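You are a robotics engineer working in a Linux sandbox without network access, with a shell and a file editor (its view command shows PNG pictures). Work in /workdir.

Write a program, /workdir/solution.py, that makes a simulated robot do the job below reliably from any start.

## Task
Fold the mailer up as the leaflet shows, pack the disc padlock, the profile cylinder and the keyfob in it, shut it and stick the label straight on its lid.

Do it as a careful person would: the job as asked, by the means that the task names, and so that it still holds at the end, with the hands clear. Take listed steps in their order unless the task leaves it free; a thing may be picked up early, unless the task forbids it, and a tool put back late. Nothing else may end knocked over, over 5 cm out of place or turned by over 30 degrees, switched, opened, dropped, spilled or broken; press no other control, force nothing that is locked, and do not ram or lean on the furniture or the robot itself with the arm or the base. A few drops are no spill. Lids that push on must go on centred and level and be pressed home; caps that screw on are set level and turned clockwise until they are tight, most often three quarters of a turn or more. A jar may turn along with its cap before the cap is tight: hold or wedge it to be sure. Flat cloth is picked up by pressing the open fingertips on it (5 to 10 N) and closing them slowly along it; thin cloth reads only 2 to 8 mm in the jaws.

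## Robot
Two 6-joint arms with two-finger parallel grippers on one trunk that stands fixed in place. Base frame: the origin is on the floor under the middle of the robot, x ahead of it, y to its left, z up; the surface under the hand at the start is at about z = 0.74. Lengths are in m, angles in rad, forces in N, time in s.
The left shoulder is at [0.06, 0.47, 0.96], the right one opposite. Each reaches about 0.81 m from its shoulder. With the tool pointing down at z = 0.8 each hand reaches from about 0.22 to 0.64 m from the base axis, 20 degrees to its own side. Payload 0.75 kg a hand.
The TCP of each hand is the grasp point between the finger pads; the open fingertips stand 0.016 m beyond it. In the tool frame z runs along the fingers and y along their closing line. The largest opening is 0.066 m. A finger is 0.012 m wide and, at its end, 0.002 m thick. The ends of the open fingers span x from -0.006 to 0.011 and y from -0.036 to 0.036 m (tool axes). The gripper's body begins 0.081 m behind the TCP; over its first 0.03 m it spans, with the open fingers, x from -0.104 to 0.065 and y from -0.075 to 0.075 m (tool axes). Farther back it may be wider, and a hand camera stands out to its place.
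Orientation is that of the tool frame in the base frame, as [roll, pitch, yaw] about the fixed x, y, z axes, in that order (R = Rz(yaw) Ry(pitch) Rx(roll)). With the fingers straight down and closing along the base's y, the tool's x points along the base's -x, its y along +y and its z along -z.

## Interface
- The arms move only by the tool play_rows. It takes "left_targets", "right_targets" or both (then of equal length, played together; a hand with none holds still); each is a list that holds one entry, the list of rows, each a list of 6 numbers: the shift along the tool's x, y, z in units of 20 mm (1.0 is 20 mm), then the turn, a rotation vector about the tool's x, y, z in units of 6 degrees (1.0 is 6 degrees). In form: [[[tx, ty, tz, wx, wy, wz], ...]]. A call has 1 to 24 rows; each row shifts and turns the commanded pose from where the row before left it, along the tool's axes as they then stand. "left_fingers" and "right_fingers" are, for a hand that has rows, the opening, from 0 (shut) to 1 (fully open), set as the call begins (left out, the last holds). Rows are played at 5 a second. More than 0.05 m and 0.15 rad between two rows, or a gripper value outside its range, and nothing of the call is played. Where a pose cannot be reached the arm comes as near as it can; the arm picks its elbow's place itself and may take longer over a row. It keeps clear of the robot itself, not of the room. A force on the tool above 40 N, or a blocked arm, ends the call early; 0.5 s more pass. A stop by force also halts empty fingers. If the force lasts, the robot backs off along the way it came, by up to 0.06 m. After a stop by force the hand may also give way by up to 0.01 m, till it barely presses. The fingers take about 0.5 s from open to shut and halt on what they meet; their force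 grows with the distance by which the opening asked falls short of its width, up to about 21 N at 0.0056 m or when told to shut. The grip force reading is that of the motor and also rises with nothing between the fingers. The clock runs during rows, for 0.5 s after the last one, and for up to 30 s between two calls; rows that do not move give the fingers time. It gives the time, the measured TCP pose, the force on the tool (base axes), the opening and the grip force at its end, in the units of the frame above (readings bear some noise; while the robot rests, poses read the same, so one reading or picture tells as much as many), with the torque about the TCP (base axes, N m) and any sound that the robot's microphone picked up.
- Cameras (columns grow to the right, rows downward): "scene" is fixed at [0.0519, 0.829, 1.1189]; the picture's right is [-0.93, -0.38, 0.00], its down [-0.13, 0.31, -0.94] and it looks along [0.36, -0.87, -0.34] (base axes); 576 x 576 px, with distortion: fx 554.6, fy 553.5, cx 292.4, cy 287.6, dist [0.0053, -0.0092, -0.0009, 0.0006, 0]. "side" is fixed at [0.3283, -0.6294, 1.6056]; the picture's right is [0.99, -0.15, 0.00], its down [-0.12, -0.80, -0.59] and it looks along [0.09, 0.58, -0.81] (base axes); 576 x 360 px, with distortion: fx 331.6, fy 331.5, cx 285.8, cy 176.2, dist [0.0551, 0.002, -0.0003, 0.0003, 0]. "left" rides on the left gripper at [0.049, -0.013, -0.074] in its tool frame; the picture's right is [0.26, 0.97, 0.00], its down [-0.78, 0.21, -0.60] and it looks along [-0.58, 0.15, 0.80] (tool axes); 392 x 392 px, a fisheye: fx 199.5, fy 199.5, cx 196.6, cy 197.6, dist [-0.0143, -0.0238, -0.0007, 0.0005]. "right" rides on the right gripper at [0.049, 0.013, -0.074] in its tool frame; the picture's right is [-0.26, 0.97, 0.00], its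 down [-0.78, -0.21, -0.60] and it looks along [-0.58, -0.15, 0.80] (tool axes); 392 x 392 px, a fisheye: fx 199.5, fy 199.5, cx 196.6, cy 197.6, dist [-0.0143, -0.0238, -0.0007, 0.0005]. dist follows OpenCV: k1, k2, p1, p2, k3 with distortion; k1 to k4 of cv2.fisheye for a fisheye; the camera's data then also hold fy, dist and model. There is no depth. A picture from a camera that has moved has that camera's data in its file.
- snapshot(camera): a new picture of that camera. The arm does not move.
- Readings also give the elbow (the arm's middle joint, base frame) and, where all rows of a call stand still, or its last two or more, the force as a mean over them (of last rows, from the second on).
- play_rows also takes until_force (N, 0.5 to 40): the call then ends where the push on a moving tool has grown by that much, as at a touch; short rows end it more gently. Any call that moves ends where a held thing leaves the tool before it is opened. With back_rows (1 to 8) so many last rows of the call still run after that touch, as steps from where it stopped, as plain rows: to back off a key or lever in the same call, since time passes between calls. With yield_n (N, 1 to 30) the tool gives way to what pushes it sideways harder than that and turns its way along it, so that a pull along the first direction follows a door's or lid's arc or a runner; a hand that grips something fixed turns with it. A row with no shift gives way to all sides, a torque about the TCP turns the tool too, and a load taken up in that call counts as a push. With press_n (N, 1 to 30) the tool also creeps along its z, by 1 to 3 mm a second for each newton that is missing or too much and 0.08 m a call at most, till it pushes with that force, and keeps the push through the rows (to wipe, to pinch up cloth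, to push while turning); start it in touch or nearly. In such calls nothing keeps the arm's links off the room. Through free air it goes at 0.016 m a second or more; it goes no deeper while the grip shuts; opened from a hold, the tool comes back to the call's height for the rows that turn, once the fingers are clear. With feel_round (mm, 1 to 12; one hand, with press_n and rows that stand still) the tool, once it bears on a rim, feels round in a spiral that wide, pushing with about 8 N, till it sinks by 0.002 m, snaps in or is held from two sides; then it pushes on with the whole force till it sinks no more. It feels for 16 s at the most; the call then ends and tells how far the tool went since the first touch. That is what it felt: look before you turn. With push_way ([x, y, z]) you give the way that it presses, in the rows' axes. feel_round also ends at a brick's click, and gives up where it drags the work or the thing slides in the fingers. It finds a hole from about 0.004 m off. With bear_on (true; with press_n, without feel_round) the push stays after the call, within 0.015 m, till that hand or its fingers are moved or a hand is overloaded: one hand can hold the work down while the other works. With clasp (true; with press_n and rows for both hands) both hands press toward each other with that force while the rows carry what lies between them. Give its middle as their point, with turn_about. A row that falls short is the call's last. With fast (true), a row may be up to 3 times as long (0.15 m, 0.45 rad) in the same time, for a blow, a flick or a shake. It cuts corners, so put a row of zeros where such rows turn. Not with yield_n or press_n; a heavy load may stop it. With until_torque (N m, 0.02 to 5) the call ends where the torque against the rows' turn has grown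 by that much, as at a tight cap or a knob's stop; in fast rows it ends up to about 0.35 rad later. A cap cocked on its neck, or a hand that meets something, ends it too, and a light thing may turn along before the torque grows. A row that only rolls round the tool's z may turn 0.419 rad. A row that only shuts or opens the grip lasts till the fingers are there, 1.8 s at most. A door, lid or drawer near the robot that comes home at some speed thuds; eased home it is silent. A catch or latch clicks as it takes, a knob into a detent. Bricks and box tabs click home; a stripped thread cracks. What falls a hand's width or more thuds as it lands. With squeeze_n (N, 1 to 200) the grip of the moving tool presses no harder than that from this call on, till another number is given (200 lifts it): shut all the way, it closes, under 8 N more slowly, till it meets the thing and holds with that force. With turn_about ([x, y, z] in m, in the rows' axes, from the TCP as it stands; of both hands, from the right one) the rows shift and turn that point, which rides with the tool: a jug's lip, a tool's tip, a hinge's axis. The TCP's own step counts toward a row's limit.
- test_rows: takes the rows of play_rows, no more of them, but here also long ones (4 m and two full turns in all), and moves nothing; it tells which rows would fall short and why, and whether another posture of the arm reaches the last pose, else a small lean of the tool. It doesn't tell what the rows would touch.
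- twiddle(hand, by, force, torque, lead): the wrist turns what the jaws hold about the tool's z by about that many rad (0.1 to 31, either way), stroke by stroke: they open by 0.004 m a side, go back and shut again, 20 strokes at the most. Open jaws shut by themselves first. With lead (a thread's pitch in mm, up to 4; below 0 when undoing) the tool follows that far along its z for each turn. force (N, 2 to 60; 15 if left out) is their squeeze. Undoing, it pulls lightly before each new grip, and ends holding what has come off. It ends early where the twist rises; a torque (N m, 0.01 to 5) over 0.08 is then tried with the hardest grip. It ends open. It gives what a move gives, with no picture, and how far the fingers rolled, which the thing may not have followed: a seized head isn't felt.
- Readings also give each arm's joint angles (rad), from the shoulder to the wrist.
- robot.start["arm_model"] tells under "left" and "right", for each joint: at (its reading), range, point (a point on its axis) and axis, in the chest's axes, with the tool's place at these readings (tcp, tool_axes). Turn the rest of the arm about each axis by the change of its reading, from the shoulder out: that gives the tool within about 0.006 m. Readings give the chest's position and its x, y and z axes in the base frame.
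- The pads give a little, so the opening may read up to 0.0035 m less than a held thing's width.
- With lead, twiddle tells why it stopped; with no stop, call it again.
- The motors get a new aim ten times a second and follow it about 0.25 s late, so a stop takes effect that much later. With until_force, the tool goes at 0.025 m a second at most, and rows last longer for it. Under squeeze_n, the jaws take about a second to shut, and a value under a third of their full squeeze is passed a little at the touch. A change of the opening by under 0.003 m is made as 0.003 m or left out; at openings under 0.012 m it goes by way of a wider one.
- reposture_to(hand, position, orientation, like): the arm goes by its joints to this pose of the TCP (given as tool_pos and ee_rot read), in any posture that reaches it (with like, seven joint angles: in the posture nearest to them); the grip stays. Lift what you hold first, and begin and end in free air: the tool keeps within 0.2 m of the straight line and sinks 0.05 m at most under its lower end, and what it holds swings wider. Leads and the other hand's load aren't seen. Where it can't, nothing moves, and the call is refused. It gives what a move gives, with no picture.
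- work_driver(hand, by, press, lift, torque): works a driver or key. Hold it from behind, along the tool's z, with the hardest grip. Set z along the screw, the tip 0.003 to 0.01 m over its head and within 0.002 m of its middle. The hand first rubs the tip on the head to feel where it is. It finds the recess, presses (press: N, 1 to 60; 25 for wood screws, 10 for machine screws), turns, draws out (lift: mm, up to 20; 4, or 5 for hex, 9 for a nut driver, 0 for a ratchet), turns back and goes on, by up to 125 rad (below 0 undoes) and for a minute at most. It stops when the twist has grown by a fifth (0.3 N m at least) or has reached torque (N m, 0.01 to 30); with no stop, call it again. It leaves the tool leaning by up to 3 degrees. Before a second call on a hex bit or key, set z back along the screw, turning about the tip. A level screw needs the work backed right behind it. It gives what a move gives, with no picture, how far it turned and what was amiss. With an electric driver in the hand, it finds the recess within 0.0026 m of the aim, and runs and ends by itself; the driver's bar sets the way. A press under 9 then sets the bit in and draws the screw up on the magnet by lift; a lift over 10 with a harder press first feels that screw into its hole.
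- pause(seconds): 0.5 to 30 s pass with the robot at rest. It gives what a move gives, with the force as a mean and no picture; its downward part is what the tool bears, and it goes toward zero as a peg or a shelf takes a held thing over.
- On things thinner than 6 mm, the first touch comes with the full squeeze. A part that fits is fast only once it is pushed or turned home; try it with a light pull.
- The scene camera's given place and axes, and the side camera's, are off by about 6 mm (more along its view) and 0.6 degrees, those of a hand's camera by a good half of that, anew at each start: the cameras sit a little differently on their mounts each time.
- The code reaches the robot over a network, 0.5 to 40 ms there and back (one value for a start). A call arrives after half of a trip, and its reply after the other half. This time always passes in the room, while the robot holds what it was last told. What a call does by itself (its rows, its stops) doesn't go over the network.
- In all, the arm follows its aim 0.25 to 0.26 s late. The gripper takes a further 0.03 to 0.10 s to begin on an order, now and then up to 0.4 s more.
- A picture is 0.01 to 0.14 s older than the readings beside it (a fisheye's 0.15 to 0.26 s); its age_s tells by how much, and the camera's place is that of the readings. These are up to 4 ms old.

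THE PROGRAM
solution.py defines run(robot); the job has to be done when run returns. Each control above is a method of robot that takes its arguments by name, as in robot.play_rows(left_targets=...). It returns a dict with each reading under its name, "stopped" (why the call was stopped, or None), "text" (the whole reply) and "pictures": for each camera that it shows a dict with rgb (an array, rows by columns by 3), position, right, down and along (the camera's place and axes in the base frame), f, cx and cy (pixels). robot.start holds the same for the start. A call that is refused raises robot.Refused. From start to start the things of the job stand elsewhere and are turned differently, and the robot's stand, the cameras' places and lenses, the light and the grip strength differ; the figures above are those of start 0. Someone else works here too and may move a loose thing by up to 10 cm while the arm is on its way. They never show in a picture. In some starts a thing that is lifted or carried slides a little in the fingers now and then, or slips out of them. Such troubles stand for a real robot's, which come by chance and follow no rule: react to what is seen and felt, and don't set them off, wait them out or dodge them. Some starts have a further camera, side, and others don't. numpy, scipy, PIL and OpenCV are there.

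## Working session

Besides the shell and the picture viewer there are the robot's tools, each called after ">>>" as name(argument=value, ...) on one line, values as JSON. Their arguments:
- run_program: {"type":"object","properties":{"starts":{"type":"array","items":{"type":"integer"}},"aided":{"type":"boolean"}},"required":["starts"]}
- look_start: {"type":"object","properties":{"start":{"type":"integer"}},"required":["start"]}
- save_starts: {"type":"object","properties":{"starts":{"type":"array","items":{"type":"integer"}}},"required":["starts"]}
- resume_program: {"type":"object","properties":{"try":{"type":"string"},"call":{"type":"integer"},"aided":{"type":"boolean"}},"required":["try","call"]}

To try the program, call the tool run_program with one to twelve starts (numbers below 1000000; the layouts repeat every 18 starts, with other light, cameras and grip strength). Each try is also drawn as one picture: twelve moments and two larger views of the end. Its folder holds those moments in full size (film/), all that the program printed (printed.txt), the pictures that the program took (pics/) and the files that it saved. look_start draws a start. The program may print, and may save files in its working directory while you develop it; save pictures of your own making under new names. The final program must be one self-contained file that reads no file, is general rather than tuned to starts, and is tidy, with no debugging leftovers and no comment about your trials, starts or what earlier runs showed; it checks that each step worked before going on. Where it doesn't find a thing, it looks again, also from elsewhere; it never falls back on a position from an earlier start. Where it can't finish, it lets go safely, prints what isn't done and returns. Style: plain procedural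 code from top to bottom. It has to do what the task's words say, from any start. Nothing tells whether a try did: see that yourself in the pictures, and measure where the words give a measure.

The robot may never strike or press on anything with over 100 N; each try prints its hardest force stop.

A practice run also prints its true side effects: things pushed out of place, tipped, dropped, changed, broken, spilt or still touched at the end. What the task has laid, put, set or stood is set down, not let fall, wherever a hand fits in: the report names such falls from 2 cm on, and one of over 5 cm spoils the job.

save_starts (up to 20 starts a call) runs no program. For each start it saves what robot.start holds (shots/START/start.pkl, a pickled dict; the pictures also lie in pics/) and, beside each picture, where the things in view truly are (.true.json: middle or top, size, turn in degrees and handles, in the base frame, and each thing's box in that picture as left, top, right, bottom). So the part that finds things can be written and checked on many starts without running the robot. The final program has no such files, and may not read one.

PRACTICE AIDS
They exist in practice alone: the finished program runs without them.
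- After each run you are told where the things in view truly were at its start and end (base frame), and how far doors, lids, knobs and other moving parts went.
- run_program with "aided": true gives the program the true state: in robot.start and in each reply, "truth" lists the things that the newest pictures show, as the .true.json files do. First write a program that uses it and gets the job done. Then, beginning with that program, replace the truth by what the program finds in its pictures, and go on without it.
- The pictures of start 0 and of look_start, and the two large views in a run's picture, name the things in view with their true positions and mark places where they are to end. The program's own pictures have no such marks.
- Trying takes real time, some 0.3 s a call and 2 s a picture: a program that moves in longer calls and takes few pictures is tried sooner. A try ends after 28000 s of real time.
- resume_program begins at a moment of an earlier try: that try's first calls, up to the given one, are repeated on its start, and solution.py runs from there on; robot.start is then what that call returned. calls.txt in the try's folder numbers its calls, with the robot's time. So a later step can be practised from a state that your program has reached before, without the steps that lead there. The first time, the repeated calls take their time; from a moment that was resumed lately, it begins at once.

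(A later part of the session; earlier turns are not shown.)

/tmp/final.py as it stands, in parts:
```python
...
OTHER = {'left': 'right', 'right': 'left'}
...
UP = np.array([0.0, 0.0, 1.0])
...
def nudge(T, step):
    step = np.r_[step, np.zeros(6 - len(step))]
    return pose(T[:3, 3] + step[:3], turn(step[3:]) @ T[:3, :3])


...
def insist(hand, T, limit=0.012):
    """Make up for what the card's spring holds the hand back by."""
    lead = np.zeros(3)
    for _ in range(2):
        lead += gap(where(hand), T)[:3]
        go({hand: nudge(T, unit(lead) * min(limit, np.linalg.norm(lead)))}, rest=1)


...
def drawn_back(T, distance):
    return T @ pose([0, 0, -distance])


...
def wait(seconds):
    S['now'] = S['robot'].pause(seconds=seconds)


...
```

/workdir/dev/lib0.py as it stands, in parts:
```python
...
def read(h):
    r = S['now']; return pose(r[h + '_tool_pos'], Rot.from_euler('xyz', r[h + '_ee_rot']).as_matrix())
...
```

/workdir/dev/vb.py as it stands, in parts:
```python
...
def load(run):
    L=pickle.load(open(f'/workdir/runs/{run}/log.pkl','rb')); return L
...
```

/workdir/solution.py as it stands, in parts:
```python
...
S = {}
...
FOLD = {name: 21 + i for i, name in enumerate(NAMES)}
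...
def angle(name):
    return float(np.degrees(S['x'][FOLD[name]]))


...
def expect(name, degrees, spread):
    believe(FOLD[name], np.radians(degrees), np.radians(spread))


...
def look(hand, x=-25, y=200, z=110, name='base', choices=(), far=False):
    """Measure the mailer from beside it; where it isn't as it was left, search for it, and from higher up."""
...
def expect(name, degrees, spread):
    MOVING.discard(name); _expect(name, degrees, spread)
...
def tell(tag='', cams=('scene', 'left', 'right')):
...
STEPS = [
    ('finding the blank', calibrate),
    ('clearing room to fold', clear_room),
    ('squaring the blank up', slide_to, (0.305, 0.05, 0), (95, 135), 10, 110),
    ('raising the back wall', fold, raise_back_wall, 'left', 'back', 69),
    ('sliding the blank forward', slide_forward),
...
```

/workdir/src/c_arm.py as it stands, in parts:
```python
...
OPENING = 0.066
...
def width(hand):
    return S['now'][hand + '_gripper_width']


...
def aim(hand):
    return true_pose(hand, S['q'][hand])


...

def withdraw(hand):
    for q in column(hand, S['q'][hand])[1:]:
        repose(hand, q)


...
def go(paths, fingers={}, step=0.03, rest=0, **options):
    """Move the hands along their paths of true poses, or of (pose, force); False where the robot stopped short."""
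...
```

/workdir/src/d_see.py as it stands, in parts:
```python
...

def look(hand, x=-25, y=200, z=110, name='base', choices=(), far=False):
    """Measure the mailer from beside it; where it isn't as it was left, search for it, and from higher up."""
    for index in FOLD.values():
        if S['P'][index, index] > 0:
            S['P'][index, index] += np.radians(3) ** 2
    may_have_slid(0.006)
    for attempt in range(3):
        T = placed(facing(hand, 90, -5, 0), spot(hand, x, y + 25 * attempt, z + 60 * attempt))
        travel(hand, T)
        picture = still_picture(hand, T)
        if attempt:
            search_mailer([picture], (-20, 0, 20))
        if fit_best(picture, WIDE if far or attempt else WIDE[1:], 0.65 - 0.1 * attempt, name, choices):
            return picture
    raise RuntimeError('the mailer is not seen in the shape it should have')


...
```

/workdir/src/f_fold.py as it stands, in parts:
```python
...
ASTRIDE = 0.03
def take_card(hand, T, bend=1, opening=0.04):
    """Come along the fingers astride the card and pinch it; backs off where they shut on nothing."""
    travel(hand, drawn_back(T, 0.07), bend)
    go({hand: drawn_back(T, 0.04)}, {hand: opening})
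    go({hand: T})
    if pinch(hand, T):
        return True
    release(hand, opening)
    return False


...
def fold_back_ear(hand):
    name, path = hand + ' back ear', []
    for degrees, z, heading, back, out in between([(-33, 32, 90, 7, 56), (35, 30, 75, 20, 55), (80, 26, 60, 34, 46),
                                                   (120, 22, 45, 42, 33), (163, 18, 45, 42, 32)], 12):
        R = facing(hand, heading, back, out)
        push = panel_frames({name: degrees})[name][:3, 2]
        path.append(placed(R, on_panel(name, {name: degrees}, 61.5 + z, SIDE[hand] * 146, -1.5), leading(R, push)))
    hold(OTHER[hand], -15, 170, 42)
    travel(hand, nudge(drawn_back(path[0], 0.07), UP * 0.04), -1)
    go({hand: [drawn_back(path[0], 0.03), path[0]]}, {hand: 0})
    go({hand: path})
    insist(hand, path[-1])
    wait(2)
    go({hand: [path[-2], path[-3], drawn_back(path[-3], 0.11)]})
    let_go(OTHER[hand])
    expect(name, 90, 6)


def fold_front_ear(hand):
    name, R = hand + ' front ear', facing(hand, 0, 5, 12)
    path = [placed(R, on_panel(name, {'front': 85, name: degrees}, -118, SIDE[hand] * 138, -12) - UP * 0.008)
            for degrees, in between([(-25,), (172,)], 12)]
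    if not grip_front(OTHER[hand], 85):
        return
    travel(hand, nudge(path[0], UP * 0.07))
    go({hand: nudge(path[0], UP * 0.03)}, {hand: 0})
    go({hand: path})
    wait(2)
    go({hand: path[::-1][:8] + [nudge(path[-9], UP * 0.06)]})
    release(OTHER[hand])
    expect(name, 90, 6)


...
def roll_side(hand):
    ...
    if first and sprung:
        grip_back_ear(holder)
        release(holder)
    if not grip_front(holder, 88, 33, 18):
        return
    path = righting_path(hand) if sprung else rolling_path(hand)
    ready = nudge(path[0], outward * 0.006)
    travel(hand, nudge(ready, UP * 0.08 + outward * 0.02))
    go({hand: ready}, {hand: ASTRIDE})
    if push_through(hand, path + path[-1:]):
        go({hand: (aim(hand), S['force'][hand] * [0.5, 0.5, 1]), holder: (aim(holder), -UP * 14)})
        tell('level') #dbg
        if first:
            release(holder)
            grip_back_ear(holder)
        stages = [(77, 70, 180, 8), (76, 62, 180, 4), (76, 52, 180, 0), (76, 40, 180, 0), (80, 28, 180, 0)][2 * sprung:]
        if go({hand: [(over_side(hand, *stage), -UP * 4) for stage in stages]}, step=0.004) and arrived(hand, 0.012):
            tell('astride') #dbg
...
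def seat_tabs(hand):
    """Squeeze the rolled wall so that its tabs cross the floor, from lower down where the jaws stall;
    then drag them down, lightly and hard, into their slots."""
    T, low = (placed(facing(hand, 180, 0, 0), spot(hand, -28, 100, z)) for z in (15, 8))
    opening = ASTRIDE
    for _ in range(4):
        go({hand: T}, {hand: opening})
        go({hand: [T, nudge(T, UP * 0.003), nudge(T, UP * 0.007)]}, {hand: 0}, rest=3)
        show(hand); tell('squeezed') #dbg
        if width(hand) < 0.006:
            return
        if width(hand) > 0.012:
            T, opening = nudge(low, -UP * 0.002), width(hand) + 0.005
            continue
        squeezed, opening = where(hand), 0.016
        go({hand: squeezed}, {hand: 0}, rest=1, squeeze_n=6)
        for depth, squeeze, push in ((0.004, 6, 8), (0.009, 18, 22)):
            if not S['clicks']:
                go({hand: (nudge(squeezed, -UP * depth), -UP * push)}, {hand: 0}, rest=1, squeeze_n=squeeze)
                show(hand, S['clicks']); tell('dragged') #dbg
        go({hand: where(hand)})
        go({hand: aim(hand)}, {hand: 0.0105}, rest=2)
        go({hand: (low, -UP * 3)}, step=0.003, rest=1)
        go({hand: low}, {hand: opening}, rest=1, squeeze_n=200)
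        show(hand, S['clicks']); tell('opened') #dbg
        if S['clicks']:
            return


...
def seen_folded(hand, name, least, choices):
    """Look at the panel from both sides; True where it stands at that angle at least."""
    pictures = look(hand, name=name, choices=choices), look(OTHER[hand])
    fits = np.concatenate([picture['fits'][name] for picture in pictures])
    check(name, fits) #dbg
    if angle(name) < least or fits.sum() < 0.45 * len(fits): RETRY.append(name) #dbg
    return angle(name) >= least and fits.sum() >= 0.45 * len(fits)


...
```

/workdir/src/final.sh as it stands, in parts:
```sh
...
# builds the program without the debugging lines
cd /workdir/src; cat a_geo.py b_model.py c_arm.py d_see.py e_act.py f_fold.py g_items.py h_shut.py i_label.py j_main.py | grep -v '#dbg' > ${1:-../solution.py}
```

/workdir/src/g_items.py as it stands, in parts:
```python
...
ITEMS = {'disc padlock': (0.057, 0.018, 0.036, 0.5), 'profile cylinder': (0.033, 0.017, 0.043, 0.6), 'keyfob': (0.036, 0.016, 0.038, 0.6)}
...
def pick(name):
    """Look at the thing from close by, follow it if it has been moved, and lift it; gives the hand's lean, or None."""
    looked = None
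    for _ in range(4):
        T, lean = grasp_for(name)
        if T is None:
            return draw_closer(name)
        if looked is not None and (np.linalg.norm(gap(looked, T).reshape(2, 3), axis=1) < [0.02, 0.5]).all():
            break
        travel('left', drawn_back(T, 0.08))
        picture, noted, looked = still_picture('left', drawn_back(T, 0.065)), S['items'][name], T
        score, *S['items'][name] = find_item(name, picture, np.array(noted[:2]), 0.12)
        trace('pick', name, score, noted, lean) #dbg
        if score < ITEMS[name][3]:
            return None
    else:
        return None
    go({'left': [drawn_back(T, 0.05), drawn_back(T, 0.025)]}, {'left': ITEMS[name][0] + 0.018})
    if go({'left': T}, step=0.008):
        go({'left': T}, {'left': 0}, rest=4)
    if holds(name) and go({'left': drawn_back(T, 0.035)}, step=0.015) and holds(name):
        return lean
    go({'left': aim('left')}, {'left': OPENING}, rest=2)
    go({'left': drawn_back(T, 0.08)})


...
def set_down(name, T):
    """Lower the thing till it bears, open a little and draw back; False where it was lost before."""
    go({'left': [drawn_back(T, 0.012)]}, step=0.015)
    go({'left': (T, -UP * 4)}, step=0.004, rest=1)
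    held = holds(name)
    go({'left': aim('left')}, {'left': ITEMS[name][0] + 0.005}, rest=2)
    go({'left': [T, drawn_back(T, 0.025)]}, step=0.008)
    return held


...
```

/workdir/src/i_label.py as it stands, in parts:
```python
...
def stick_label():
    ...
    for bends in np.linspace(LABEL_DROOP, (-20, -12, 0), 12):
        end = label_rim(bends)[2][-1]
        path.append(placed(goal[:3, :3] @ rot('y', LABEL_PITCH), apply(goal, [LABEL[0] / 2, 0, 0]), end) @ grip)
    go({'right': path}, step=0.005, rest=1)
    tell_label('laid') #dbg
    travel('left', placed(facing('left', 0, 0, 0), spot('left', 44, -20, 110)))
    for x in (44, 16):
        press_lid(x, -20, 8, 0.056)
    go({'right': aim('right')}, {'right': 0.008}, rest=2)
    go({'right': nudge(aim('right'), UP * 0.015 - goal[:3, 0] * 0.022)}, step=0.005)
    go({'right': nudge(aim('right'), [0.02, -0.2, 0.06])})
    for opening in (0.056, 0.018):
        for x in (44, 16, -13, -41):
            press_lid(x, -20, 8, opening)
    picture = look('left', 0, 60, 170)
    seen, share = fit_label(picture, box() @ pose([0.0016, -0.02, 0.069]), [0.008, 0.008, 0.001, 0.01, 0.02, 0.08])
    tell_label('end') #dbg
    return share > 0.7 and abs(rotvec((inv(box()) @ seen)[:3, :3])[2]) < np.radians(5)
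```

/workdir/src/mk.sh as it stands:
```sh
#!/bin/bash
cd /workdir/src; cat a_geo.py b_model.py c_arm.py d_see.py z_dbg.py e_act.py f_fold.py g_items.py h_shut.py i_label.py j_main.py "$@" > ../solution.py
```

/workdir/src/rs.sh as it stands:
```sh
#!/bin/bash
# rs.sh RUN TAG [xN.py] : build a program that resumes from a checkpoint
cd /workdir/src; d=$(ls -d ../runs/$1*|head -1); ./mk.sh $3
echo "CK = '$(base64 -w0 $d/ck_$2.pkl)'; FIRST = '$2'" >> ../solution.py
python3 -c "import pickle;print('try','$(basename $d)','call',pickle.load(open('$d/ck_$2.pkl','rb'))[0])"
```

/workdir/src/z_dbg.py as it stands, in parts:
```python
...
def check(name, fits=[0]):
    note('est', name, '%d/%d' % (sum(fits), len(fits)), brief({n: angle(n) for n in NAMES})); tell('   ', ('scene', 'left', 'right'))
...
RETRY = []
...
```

```bash
cd /workdir/src; python3 - <<'EOF'
import re
def sub(f, a, b):
    s = open(f).read(); assert s.count(a) == 1, (f, a, s.count(a)); open(f, 'w').write(s.replace(a, b))
sub('c_arm.py', '''def withdraw(hand):
    for q in''', '''def set_fingers(hand, opening):
    go({hand: aim(hand)}, {hand: opening}, rest=2)


def withdraw(hand):
    """Raise the hand, without any card that has got caught in its jaws."""
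    if 0.001 < width(hand) < 0.007:
        set_fingers(hand, 0.03)
    for q in''')
sub('f_fold.py', '''    go({hand: [drawn_back(path[0], 0.03), path[0]]}, {hand: 0})
    go({hand: path})
    insist(hand, path[-1])
    wait(2)''', '''    set_fingers(hand, 0)
    go({hand: [drawn_back(path[0], 0.03), path[0]]})
    go({hand: path})
    insist(hand, path[-1])
    wait(2)''')
sub('f_fold.py', '''    go({hand: nudge(path[0], UP * 0.03)}, {hand: 0})
''', '''    set_fingers(hand, 0)
    go({hand: nudge(path[0], UP * 0.03)})
''')
sub('f_fold.py', '''    go({hand: ready}, {hand: ASTRIDE})
''', '''    set_fingers(hand, ASTRIDE)
    go({hand: ready})
''')
sub('h_shut.py', '''    go({hand: [drawn_back(path[0], 0.03), path[0]]}, {hand: 0})
''', '''    set_fingers(hand, 0)
    go({hand: [drawn_back(path[0], 0.03), path[0]]})
''')
sub('f_fold.py', '''    go({hand: drawn_back(T, 0.04)}, {hand: opening})
''', '''    set_fingers(hand, opening)
    go({hand: drawn_back(T, 0.04)})
''')
sub('g_items.py', '''    go({'left': aim('left')}, {'left': OPENING}, rest=2)
''', '''    set_fingers('left', OPENING)
''')
sub('g_items.py', '''    go({'left': aim('left')}, {'left': ITEMS[name][0] + 0.005}, rest=2)
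''', '''    set_fingers('left', ITEMS[name][0] + 0.005)
''')
sub('f_fold.py', '''        go({hand: aim(hand)}, {hand: 0.0105}, rest=2)
''', '''        set_fingers(hand, 0.0105)
''')
sub('i_label.py', '''    go({'right': aim('right')}, {'right': 0.008}, rest=2)
''', '''    set_fingers('right', 0.008)
''')
EOF
grep -n "}, {" *.py | grep -v "^x" | cut -c1-170
```

```text
c_arm.py:134:    go({hand: aim(hand)}, {hand: opening}, rest=2)
d_see.py:265:    go({hand: T}, {hand: OPENING}, rest=2)
d_see.py:322:        go({hand: T}, {hand: opening * MM}, rest=2)
e_act.py:27:    go({hand: nudge(T, UP * 0.008)}, {hand: opening})
e_act.py:50:    go({hand: nudge(outside, UP * 0.006)}, {hand: OPENING})
e_act.py:129:    go({hand: T}, {hand: 0}, rest=4)
e_act.py:138:    go({hand: nudge(outside, UP * 0.01)}, {hand: OPENING})
f_fold.py:23:    go({hand: T}, {hand: opening}, rest=1)
f_fold.py:240:        go({hand: T}, {hand: opening})
f_fold.py:241:        go({hand: [T, nudge(T, UP * 0.003), nudge(T, UP * 0.007)]}, {hand: 0}, rest=3)
f_fold.py:249:        go({hand: squeezed}, {hand: 0}, rest=1, squeeze_n=6)
f_fold.py:252:                go({hand: (nudge(squeezed, -UP * depth), -UP * push)}, {hand: 0}, rest=1, squeeze_n=squeeze)
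f_fold.py:257:        go({hand: low}, {hand: opening}, rest=1, squeeze_n=200)
f_fold.py:267:    go({hand: nudge(T, UP * 0.008)}, {hand: 0}, rest=2)
g_items.py:116:    go({'left': nudge(stops[0], UP * 0.012)}, {'left': 0})
g_items.py:142:    go({'left': [drawn_back(T, 0.05), drawn_back(T, 0.025)]}, {'left': ITEMS[name][0] + 0.018})
g_items.py:144:        go({'left': T}, {'left': 0}, rest=4)
h_shut.py:56:    go({'left': [drawn_back(T, 0.02), T]}, {'left': OPENING}, step=0.01)
h_shut.py:57:    go({'left': T}, {'left': 0.061}, rest=1)
h_shut.py:63:        go({'left': corner_grip(*stage)}, {'left': stage[2] * MM}, step=0.006)
h_shut.py:69:    go({'left': path[0]}, {'left': OPENING}, step=0.004)
h_shut.py:79:    go({'left': nudge(T, UP * 0.012)}, {'left': opening})
i_label.py:83:    go({'right': drawn_back(T, 0.03)}, {'right': 0.03})
i_label.py:85:    go({'right': T}, {'right': 0}, rest=4)
j_main.py:39:        go({hand: where(hand)}, {hand: min(OPENING, width(hand) + 0.02)}, rest=2, squeeze_n=200)
z_dbg.py:79:        LOG.append(('move', {k: v for k, v in r.items() if k not in ('pictures', 'truth')}, {h: S['q'][h].copy() for h in HANDS}))
```

```bash
cd /workdir/runs; for d in 095_start*; do echo "$d: $(grep -c . $d/notes.txt) $(grep ' est ' $d/notes.txt | awk '{printf "%s ", $0}' | grep -o 'est [a-z ]* [0-9]*/[0-9]*' | sed 's/est //' | awk '{n=$NF; split(n,a,"/"); if (a[2]>1 && a[1]/a[2]<0.62) printf "[%s] ", $0}')"; grep 'est right wing\|est left wing\|est lid' $d/notes.txt | grep -o 'est [a-z ]* [0-9]*/[0-9]*\|RW=[0-9-]*\|LW=[0-9-]*\|lid=[0-9-]*' | tr '\n' ' '; echo; done; grep -h ' label ' 095_start*/notes.txt | awk '{print $NF}' | tr '\n' ' '
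```

```text
095_start43: 104 
est right wing 18/24 RW=91 est left wing 19/23 LW=92 RW=90 est lid 0/1 lid=90 LW=96 RW=90 
095_start44: 105 [right wing 13/24] 
est right wing 13/24 RW=90 est left wing 25/30 LW=92 RW=90 est lid 0/1 lid=91 LW=95 RW=90 
095_start45: 117 
est right wing 21/32 RW=95 est left wing 26/31 lid=2 LW=93 RW=96 est lid 0/1 lid=89 LW=96 RW=96 
095_start46: 103 
est right wing 16/22 RW=93 est left wing 20/23 LW=92 RW=92 est lid 0/1 lid=90 LW=96 RW=92 
095_start47: 111 
est right wing 21/25 RW=92 est left wing 20/23 LW=92 RW=94 est lid 0/1 lid=91 LW=96 RW=94 
095_start48: 125 [right front ear 16/27] [right wing 17/32] 
est right wing 17/32 lid=-2 RW=92 est left wing 21/23 LW=90 RW=92 est lid 0/1 lid=90 LW=94 RW=92 
095_start49: 105 
est right wing 19/26 RW=89 est left wing 22/22 LW=92 RW=88 est lid 0/1 lid=90 LW=95 RW=88 
095_start50: 108 
est right wing 15/23 lid=3 RW=97 est left wing 19/26 LW=90 RW=96 est lid 0/1 lid=89 LW=95 RW=96 
095_start51: 97 [right wing 16/29] 
est right wing 16/29 RW=91 
095_start52: 110 [right wing 12/21] 
est right wing 12/21 lid=2 LW=2 RW=97 est left wing 17/25 LW=89 RW=99 est lid 0/1 lid=90 LW=89 RW=99 
095_start53: 105 
est right wing 25/27 RW=93 est left wing 21/28 LW=91 RW=96 est lid 0/1 lid=90 LW=96 RW=96 
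095_start55: 113 
est right wing 17/26 LW=2 RW=91 est left wing 20/20 LW=91 RW=90 est lid 0/1 lid=91 LW=95 RW=90 
1.0 1.0 on 1.0 1.0 0.64 0.71 1.0 1.0 1.0 1.0 on 1.0 1.0 1.0 0.66 0.63 1.0 0.94 0.39 0.94 1.0 on 0.94 0.94 1.0 0.6 0.6 0.64 0.6 1.0 1.0 1.0 1.0 on 1.0 1.0 1.0 0.7 0.63 1.0 1.0 1.0 0.33 1.0 0.93 on 1.0 1.0 1.0 1.0 0.66 0.64 1.0 0.49 1.0 0.49 1.0 1.0 1.0 on 1.0 0.46 1.0 1.0 1.0 0.61 0.6 0.64 1.0 1.0 1.0 1.0 on 1.0 1.0 1.0 0.64 1.0 0.8 0.8 0.8 0.96 on 0.8 0.8 0.8 1.0 0.6 0.57 0.64 0.96 0.33 0.86 0.33 0.86 1.0 on 0.87 0.87 1.0 0.63 0.6 1.0 0.73 0.73 0.73 1.0 on 0.74 0.74 0.74 0.93 0.63 0.99 1.0 0.46 1.0 1.0 1.0 on 1.0 0.49 1.0 1.0 1.0 0.76 0.63 1.0 
```

```bash
cd /workdir/runs; grep -B2 'est right wing' 095_start48/notes.txt 095_start52/notes.txt 095_start44/notes.txt 095_start49/notes.txt| grep "share right" | cut -c1-120; cat ../dev/mont.py | head -20
```

```text
095_start48/notes.txt- 1196 share right 0.84 fit047 [0.38  0.088 0.082]  17/32
095_start52/notes.txt- 1152 share right 0.88 fit037 [0.383 0.078 0.061]  12/21
095_start44/notes.txt- 1120 share right 0.86 fit036 [0.389 0.089 0.074]  13/24
095_start49/notes.txt- 1191 share right 0.86 fit036 [0.372 0.091 0.051]  19/26
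import sys,cv2,numpy as np,glob
# mont.py OUT COLS SIZE files...
out,cols,size=sys.argv[1],int(sys.argv[2]),int(sys.argv[3]); ims=[]
for f in sys.argv[4:]:
    im=cv2.imread(f); s=size/im.shape[1]; im=cv2.resize(im,None,fx=s,fy=s,interpolation=cv2.INTER_AREA if s<1 else cv2.INTER_CUBIC)
    cv2.putText(im,f.split('/')[-1][:-4],(3,14),0,0.5,(0,255,255),1); ims.append(im)
h=max(i.shape[0] for i in ims); ims=[cv2.copyMakeBorder(i,0,h-i.shape[0],0,size-i.shape[1],0) for i in ims]
while len(ims)%cols: ims.append(ims[0]*0)
cv2.imwrite(out,np.vstack([np.hstack(ims[i:i+cols]) for i in range(0,len(ims),cols)]))
```

```bash
cd /workdir/runs; python3 ../dev/mont.py ../v/a.png 2 700 095_start48/fit047.jpg 095_start52/fit037.jpg 095_start44/fit036.jpg 095_start49/fit036.jpg
```

```text
(no output)
```

View /workdir/v/a.png

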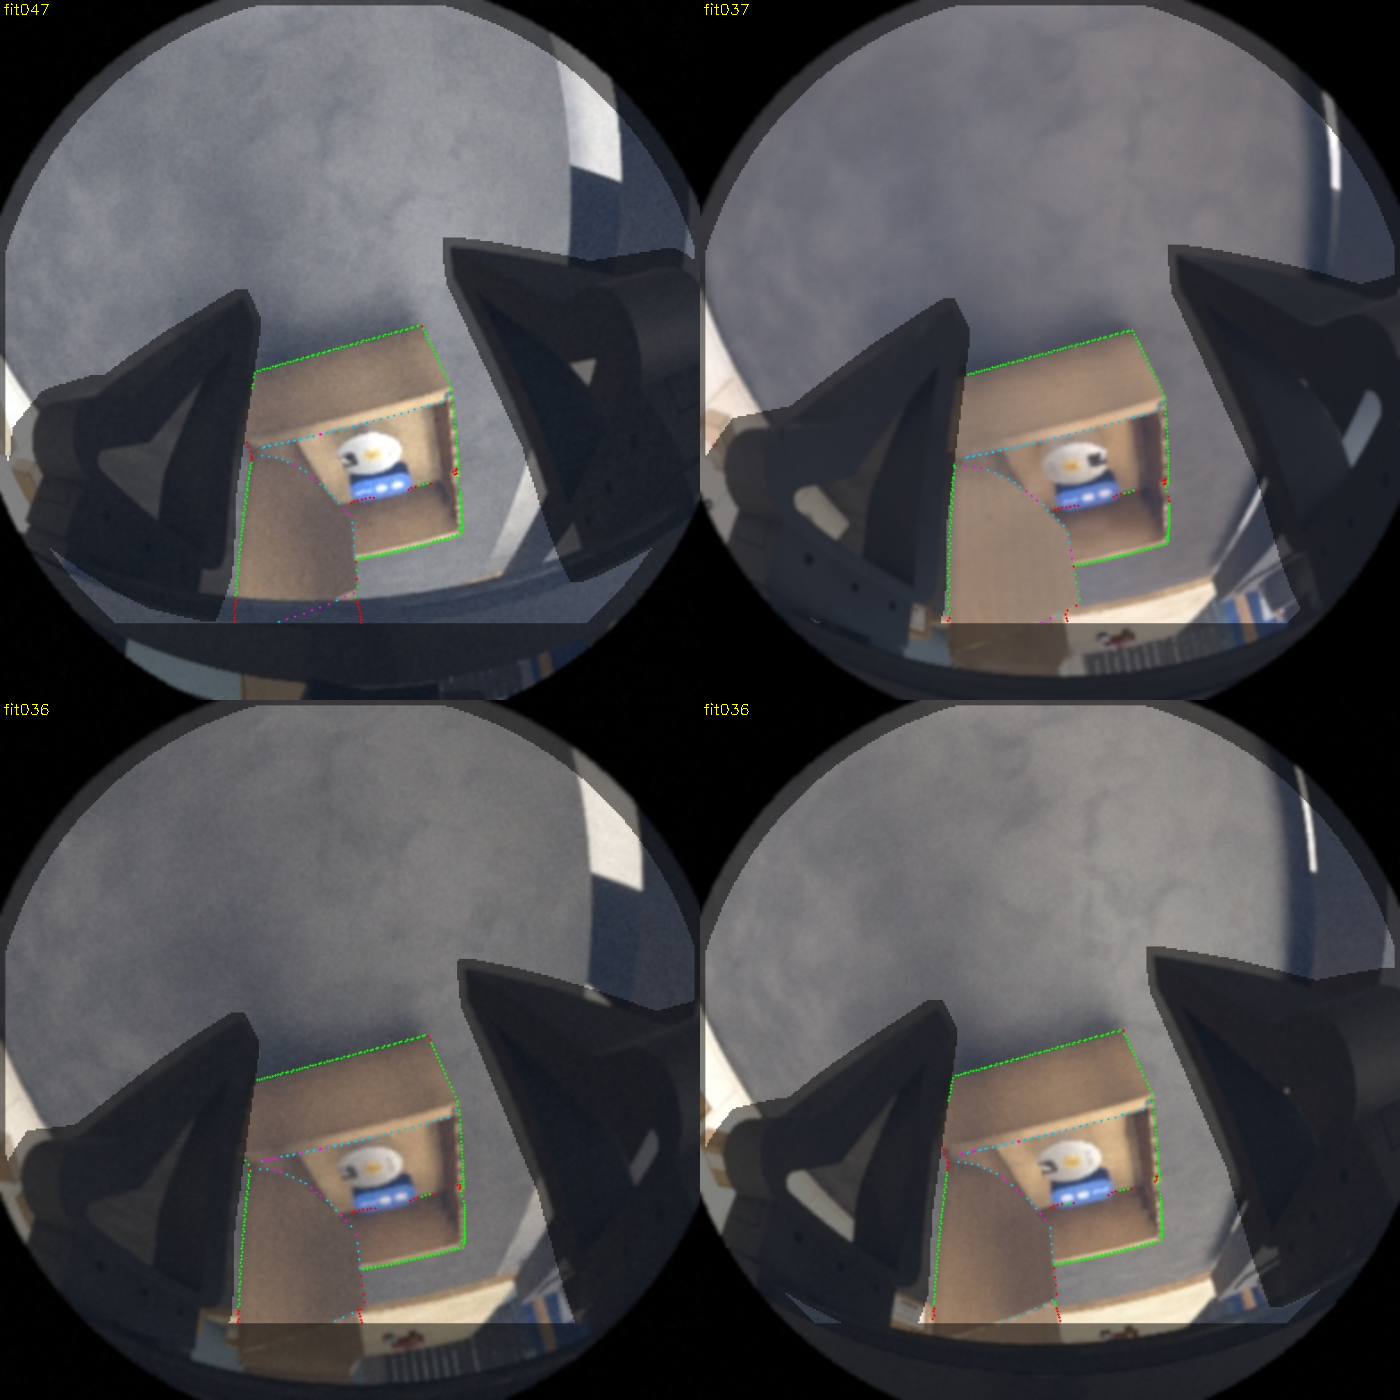

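```bash
cd /workdir/src; cat > x34.py <<'EOF'


def probe():
    keep = S['x'].copy(), S['P'].copy()
    for x, y, z in ((-25, 200, 110), (-25, 200, 170), (-25, 200, 220), (-25, 150, 200), (-25, 110, 220), (-10, 90, 240)):
        S['x'], S['P'] = (k.copy() for k in keep)
        expect('right wing', 95, 4)
        out = []
        for hand in ('right', 'left'):
            p = look(hand, x, y, z, 'right wing', [{'right wing': d} for d in (0, 18, 36, 54, 72, 90)] * (hand == 'right'))
            f = p['fits']['right wing']
            out += [hand, 'fit%03d' % S['nfit'], '%d/%d' % (f.sum(), len(f)), round(angle('right wing')), round(np.degrees(S['P'][FOLD['right wing'], FOLD['right wing']] ** 0.5), 1), 'lid', round(angle('lid')), 'tuck', round(angle('tuck')), 'LW', round(angle('left wing'))]
        print(x, y, z, *out)
    print(tell())
    return True
STEPS[18] = ('probe', probe)
LAST = 19
EOF
./rs.sh 095_start48 18 x34.py; python3 - <<'EOF'
import re
s=open('/workdir/solution.py').read(); compile(s,'s','exec')
EOF
```

```text
try 095_start48 call 828
```

>>> resume_program(try="095_start48", call=828, aided=true)

```text
start 48: the program ran to its end; ended at 1242 s after 59 calls; force stops 1, the hardest at 40 N; side effects: none; picture: runs/096_start48/film.png
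truly, at the start (base frame, m): mailer middle [0.336, 0.004, 0.741], turned -64.0 degrees; disc padlock middle [0.687, 0.405, 0.749], turned -6.0 degrees; mailer inside top [0.34, 0.006, 0.743], turned -64.0 degrees; profile cylinder middle [0.541, 0.304, 0.748], turned 146.0 degrees; keyfob middle [0.681, 0.216, 0.748], turned 13.0 degrees; label middle [0.5, -0.33, 0.815], turned -95.0 degrees; mailer right front ear middle [0.308, -0.152, 0.741], turned to -0.0 degrees (shut 90.0, open 0.0); mailer right outer wall middle [0.396, -0.119, 0.741], turned to 0.0 degrees (shut 90.0, open 0.0); mailer right wall top middle [0.412, -0.152, 0.741], turned to 0.0 degrees (shut 90.0, open 0.0); mailer front wall middle [0.251, -0.038, 0.741], turned to 0.0 degrees (shut 90.0, open 0.0); mailer right inner wall middle [0.428, -0.185, 0.741], turned to 0.0 degrees (shut 90.0, open 0.0); mailer right back ear middle [0.476, -0.07, 0.741], turned to 0.0 degrees (shut 90.0, open 0.0); mailer back wall middle [0.422, 0.046, 0.741], turned to -0.0 degrees (shut 90.0, open 0.0); mailer left lid wing middle [0.454, 0.192, 0.741], turned to 0.0 degrees (shut 90.0, open 0.0); mailer left back ear middle [0.364, 0.159, 0.741], turned to 0.0 degrees (shut 90.0, open 0.0); mailer left front ear middle [0.196, 0.077, 0.741], turned to -0.0 degrees (shut 90.0, open 0.0)
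truly, at the end (base frame, m): mailer middle [0.378, 0.092, 0.741], turned -85.0 degrees; disc padlock middle [0.381, 0.089, 0.752], turned -85.0 degrees; mailer inside top [0.382, 0.092, 0.743], turned -85.0 degrees; profile cylinder middle [0.383, 0.033, 0.751], turned 4.0 degrees; keyfob middle [0.376, 0.148, 0.751], turned -178.0 degrees; label middle [0.5, -0.33, 0.815], turned -95.0 degrees; mailer tuck flap middle [0.441, 0.097, 0.958], turned to 0.5 degrees (shut 90.0, open 0.0); mailer left lid wing middle [0.43, 0.214, 0.869], turned to 1.0 degrees (shut 90.0, open 0.0); mailer left wall top middle [0.369, 0.192, 0.809], turned to 90.2 degrees (shut 90.0, open 0.0); mailer lid middle [0.44, 0.097, 0.868], turned to -0.7 degrees (shut 90.0, open 0.0); mailer left front ear middle [0.335, 0.189, 0.774], turned to 89.5 degrees (shut 90.0, open 0.0); mailer left inner wall middle [0.37, 0.188, 0.775], turned to 89.2 degrees (shut 90.0, open 0.0); mailer left outer wall middle [0.369, 0.195, 0.775], turned to 89.6 degrees (shut 90.0, open 0.0); mailer left back ear middle [0.403, 0.195, 0.774], turned to 89.5 degrees (shut 90.0, open 0.0); mailer front wall middle [0.316, 0.087, 0.775], turned to 89.4 degrees (shut 90.0, open 0.0); mailer right lid wing middle [0.422, 0.006, 0.869], turned to 95.7 degrees (shut 90.0, open 0.0)
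truly, parts that move: mailer right front ear turns from 90 (shut) to 0 (open) degrees: -0 at the start, -18.1 to 167.1 on the way, 89.5 at the end; mailer right outer wall turns from 90 (shut) to 0 (open) degrees: 0 at the start, -1.8 to 90.4 on the way, 89.6 at the end; mailer right wall top turns from 90 (shut) to 0 (open) degrees: 0 at the start, -0.1 to 98.8 on the way, 93.2 at the end; mailer front wall turns from 90 (shut) to 0 (open) degrees: 0 at the start, 0 to 92 on the way, 89.4 at the end; mailer right inner wall turns from 90 (shut) to 0 (open) degrees: 0 at the start, 0 to 106.3 on the way, 86.2 at the end; mailer right back ear turns from 90 (shut) to 0 (open) degrees: 0 at the start, -18.1 to 162.6 on the way, 89.5 at the end; mailer back wall turns from 90 (shut) to 0 (open) degrees: -0 at the start, -0 to 91.1 on the way, 89.9 at the end; mailer left lid wing turns from 90 (shut) to 0 (open) degrees: 0 at the start, -26.4 to 50 on the way, 1 at the end
-25 200 110 right fit049 24/36 91 1.5 lid -1 tuck 0 LW -1 left fit050 0/0 91 3.3 lid -1 tuck 0 LW -1
-25 200 170 right fit051 20/38 89 1.0 lid -1 tuck 0 LW 0 left fit052 14/14 95 2.1 lid 2 tuck 1 LW -1
-25 200 220 right fit053 28/38 95 0.8 lid -1 tuck 1 LW 0 left fit054 20/20 97 1.5 lid -1 tuck 1 LW 0
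-25 150 200 right fit055 23/34 95 0.7 lid 1 tuck 1 LW -2 left fit056 21/21 96 1.3 lid -1 tuck 2 LW 2
-25 110 220 right fit057 26/29 93 0.5 lid -1 tuck 3 LW 0 left fit058 29/32 95 1.2 lid -1 tuck 1 LW 1
Stopped at probe: the way of the right arm is blocked. Not done: probe, shutting the lid, sticking the label on.
time 1241.9 retries []
```

```bash
cd /workdir/src; python3 - <<'EOF'
def sub(f, a, b):
    s = open(f).read(); assert s.count(a) == 1, (f, a, s.count(a)); open(f, 'w').write(s.replace(a, b))
sub('f_fold.py', '''    """Look at the panel from both sides; True where it stands at that angle at least."""
    pictures = look(hand, name=name, choices=choices), look(OTHER[hand])
    fits = np.concatenate([picture['fits'][name] for picture in pictures])
    check(name, fits) #dbg
    if angle(name) < least or fits.sum() < 0.45 * len(fits): RETRY.append(name) #dbg
    return angle(name) >= least and fits.sum() >= 0.45 * len(fits)
''', '''    """Look at the panel from both sides, and from elsewhere where it is poorly seen; True where it stands at that angle at least."""
    low, high = (-25, 200, 110), (-25, 135, 220)
    for view in (high, low) if 'wing' in name else (low, high):
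        pictures = look(hand, *view, name, choices), look(OTHER[hand], *view)
        fits = np.concatenate([picture['fits'][name] for picture in pictures])
        check(name, fits) #dbg
        if angle(name) < least or fits.sum() < 0.45 * len(fits): RETRY.append(name) #dbg
        if fits.sum() >= 0.45 * len(fits):
            return angle(name) >= least
    return False
''')
sub('d_see.py', "def look(hand, x=-25, y=200, z=110, name='base'", "def look(hand, x, y, z, name='base'")
EOF
grep -n "look(" [a-j]_*.py | cut -c1-150; ./mk.sh; python3 fake.py 3 > /tmp/dry3b.txt 2>&1; diff <(sed 's/^ *[0-9.]* //' /tmp/dry3.txt) <(sed 's/^ *[0-9.]* //' /tmp/dry3b.txt); sed -n '/step 17/,$p' /tmp/dry3b.txt
```

```text
d_see.py:287:def look(hand, x, y, z, name='base', choices=(), far=False):
e_act.py:179:        look('left', seen_from, 190, 150, far=True)
e_act.py:180:        look('right', seen_from, 190, 110)
f_fold.py:285:        pictures = look(hand, *view, name, choices), look(OTHER[hand], *view)
h_shut.py:51:    look('left', 0, 190, 215)
h_shut.py:92:        look('left', -20, 170, 160, 'lid', sprung)
h_shut.py:96:        look('right', -20, 170, 160)
i_label.py:96:        picture = look('left', x, 25, 150)
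i_label.py:133:    picture = look('left', 0, 60, 170)
10d9
< CLOSE table left 20 [-76. 129.  44.]
11a11
> CLOSE table left 20 [-76. 129.  44.]
20a21,22
> CLOSE right wall top left 8 [  5. -60.  11.]
> CLOSE right inner wall left 8 [  5. -60.  11.]
28,29c30,31
< time 767.5 retries []
< calls 902 time 767.5
---
> time 798.3 retries []
> calls 920 time 798.3
== step 17
== step 18
== step 19
== step 20
   731.4 CLOSE feeder right 9 [  90. -358.   79.]
time 798.3 retries []
calls 920 time 798.3
```

```bash
cd /workdir; ls; ls shots/0 shots/0/pics; python3 - <<'EOF'
import json,glob
seen=set()
for f in sorted(glob.glob('/workdir/shots/0/pics/*.true.json')):
    t=json.load(open(f))
    for x in (t if isinstance(t,list) else t.get('things',t)):
        if x['name'] not in seen and ('label' in x['name'] or x['name'] in ('mailer','mailer lid','keyfob','mailer inside') or 'leaf' in x['name']):
            seen.add(x['name']); print(x)
EOF
ls *.md notes* 2>/dev/null
```

```text
dev
pics
runs
shots
solution.py
src
start0
v
shots/0:
pics
start.pkl

shots/0/pics:
000_left.json
000_left.png
000_left.true.json
000_right.json
000_right.png
000_right.true.json
000_scene.json
000_scene.png
000_scene.true.json
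000_side.json
000_side.png
000_side.true.json
{'name': 'mailer', 'centre': [0.303, -0.057, 0.741], 'size': [0.206, 0.123, 0.003], 'yaw': -99.0, 'tilt': 0, 'foot_top_z': [0.74, 0.743], 'box': [-5, -6, 123, 115]}
{'name': 'mailer inside', 'top': [0.307, -0.058, 0.743], 'size': [0.162, 0.096], 'yaw': -99.0}
{'name': 'keyfob', 'centre': [0.546, 0.231, 0.748], 'size': [0.06, 0.036, 0.016], 'yaw': -11.0, 'tilt': 0, 'foot_top_z': [0.74, 0.756], 'box': [156, 156, 182, 188]}
{'name': 'label', 'centre': [0.437, -0.392, 0.815], 'size': [0.076, 0.114, 0.0], 'yaw': -122.0, 'tilt': 0, 'foot_top_z': [0.814, 0.816]}
```

View /workdir/runs/095_start49/film.png

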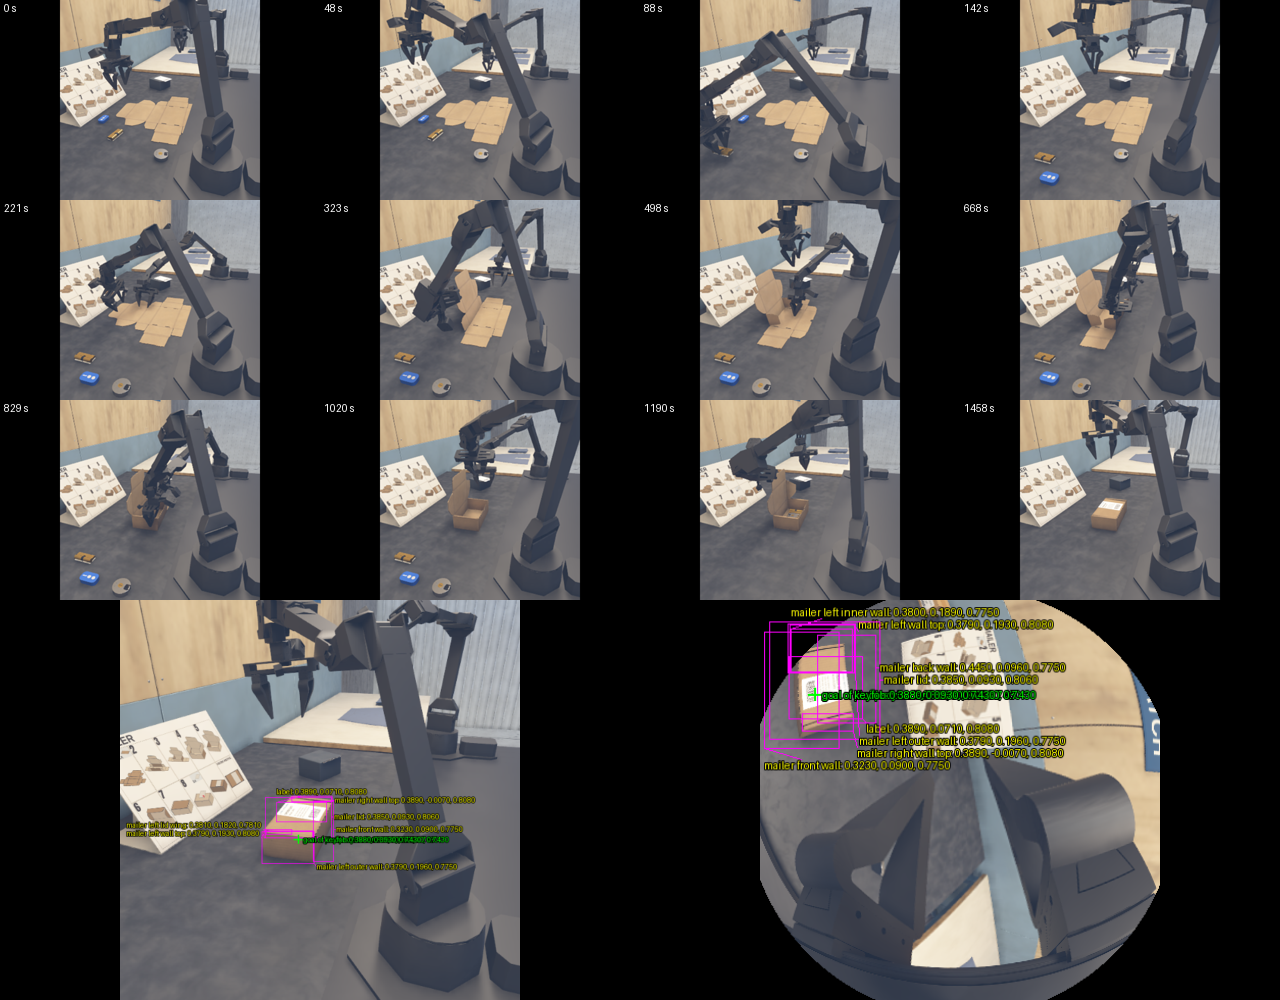

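```bash
cd /workdir; ls v pics | head -80; ls runs | head -30; ls runs/095_start49/pics | tail -8
```

```text
pics:

v:
a.jpg
a.png
a1.png
a11.png
a14.png
a8.png
all_side0.png
all_side1.png
b.png
cal1.png
fit001.jpg
fit002.jpg
fit003.jpg
fit004.jpg
fit005.jpg
fit006.jpg
fit007.jpg
fit008.jpg
fit009.jpg
fit010.jpg
fit011.jpg
fit012.jpg
fit013.jpg
fit014.jpg
fit015.jpg
fit016.jpg
fit017.jpg
fit018.jpg
fit019.jpg
fit020.jpg
fit021.jpg
fit022.jpg
fit023.jpg
fit024.jpg
fit025.jpg
fit026.jpg
fit027.jpg
fit028.jpg
fit029.jpg
fit030.jpg
fit031.jpg
fit032.jpg
fit033.jpg
fit034.jpg
fit035.jpg
fit036.jpg
fit037.jpg
fit038.jpg
fit039.jpg
fit040.jpg
fit041.jpg
fit042.jpg
fit043.jpg
fit044.jpg
fit045.jpg
fit046.jpg
fit047.jpg
fit048.jpg
fit049.jpg
fit050.jpg
fit051.jpg
fit052.jpg
fit053.jpg
fit054.jpg
fit055.jpg
fit056.jpg
fit057.jpg
fit058.jpg
fit059.jpg
fit060.jpg
fit061.jpg
fit062.jpg
fit063.jpg
fit064.jpg
fit065.jpg
fit066.jpg
fit067.jpg
002_start0
003_start0
004_start0
005_start0
005_start13
005_start8
006_start0
007_start0
008_start1
008_start11
008_start14
008_start8
009_start8
010_start8
011_start8
012_start8
013_start8
014_start8
015_start8
016_start8
017_start0
017_start8
018_start12
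019_start14
019_start5
020_start12
021_start12
022_start12
023_start12
024_start12
929_left.json
929_left.png
966_left.json
966_left.png
977_right.json
977_right.png
983_right.json
983_right.png
```

```bash
cd /workdir; ls v | grep -v "^fit" | tr '\n' ' '; ls runs/002_start0/pics runs/003_start0/pics | tr '\n' ' ' | cut -c1-900
```

```text
a.jpg a.png a1.png a11.png a14.png a8.png all_side0.png all_side1.png b.png cal1.png ib2.pkl left.png m.jpg m.png mount.pkl rect.npy refit right.png scene.png side.png surveys.pkl runs/002_start0/pics: 000_left.json 000_left.png 000_right.json 000_right.png 000_scene.json 000_scene.png 000_side.json 000_side.png 002_right.json 002_right.png 004_right.json 004_right.png 006_right.json 006_right.png 008_right.json 008_right.png 011_right.json 011_right.png  runs/003_start0/pics: 000_left.json 000_left.png 000_right.json 000_right.png 000_scene.json 000_scene.png 000_side.json 000_side.png 002_scene.json 002_scene.png 004_scene.json 004_scene.png 006_scene.json 006_scene.png 007_left.json 007_left.png 009_scene.json 009_scene.png 010_left.json 010_left.png 015_left.json 015_left.png 017_left.json 017_left.png 019_left.json 019_left.png 022_left.json 022_left.png 024_left.json 024_left.png 027_left.json 027_left.png 053_right.json 053_right.png 055_right.json 055_right.png 057_right.json 057_right.png 060_right.json 060_right.png 062_right.json 062_right.png 065_right
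```

```bash
cd /workdir; python3 dev/mont.py v/a.png 3 520 runs/002_start0/pics/0{02,04,06,08,11}_right.png runs/095_start49/pics/929_left.png
```

```text
(no output)
```

View /workdir/v/a.png

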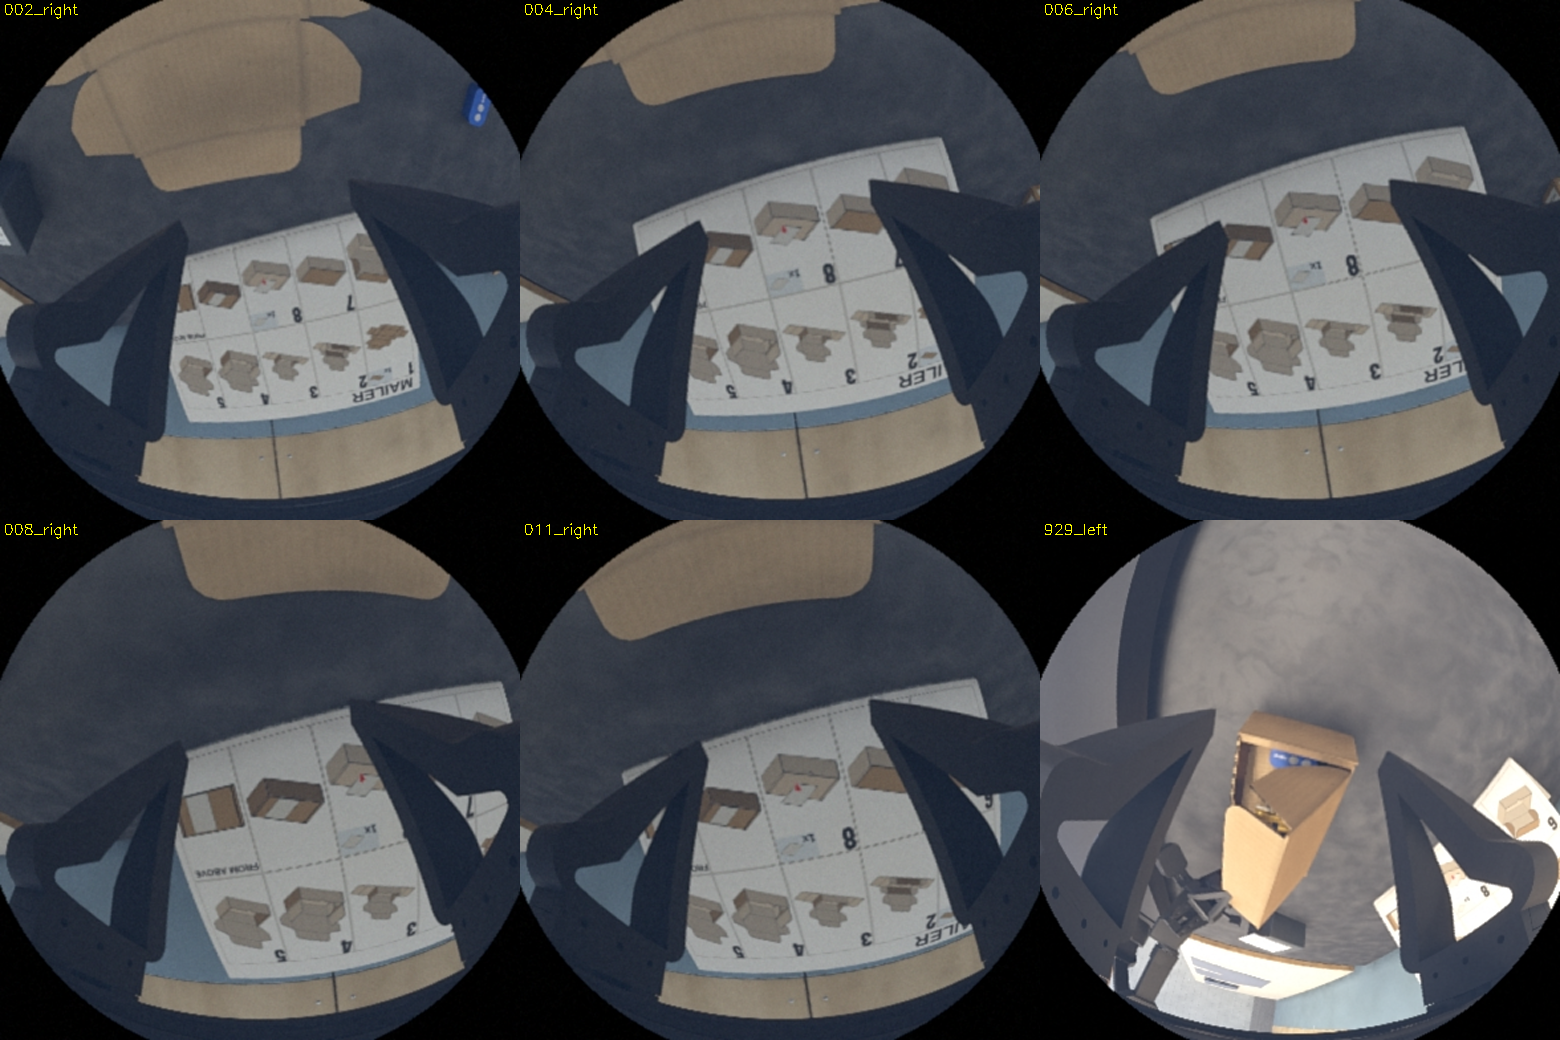

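```bash
cd /workdir; python3 - <<'EOF'
import cv2,numpy as np
a=cv2.imread('runs/002_start0/pics/008_right.png')[130:350,120:330]; b=cv2.imread('runs/002_start0/pics/002_right.png')[150:330,125:335]
f=lambda a:cv2.resize(cv2.convertScaleAbs(cv2.rotate(a,cv2.ROTATE_180),alpha=1.5),None,fx=3.6,fy=3.6,interpolation=cv2.INTER_CUBIC)
a,b=f(a),f(b); b=cv2.copyMakeBorder(b,0,a.shape[0]-b.shape[0],0,0,0); cv2.imwrite('v/a.png',np.hstack([b,a]))
EOF
```

```text
(no output)
```

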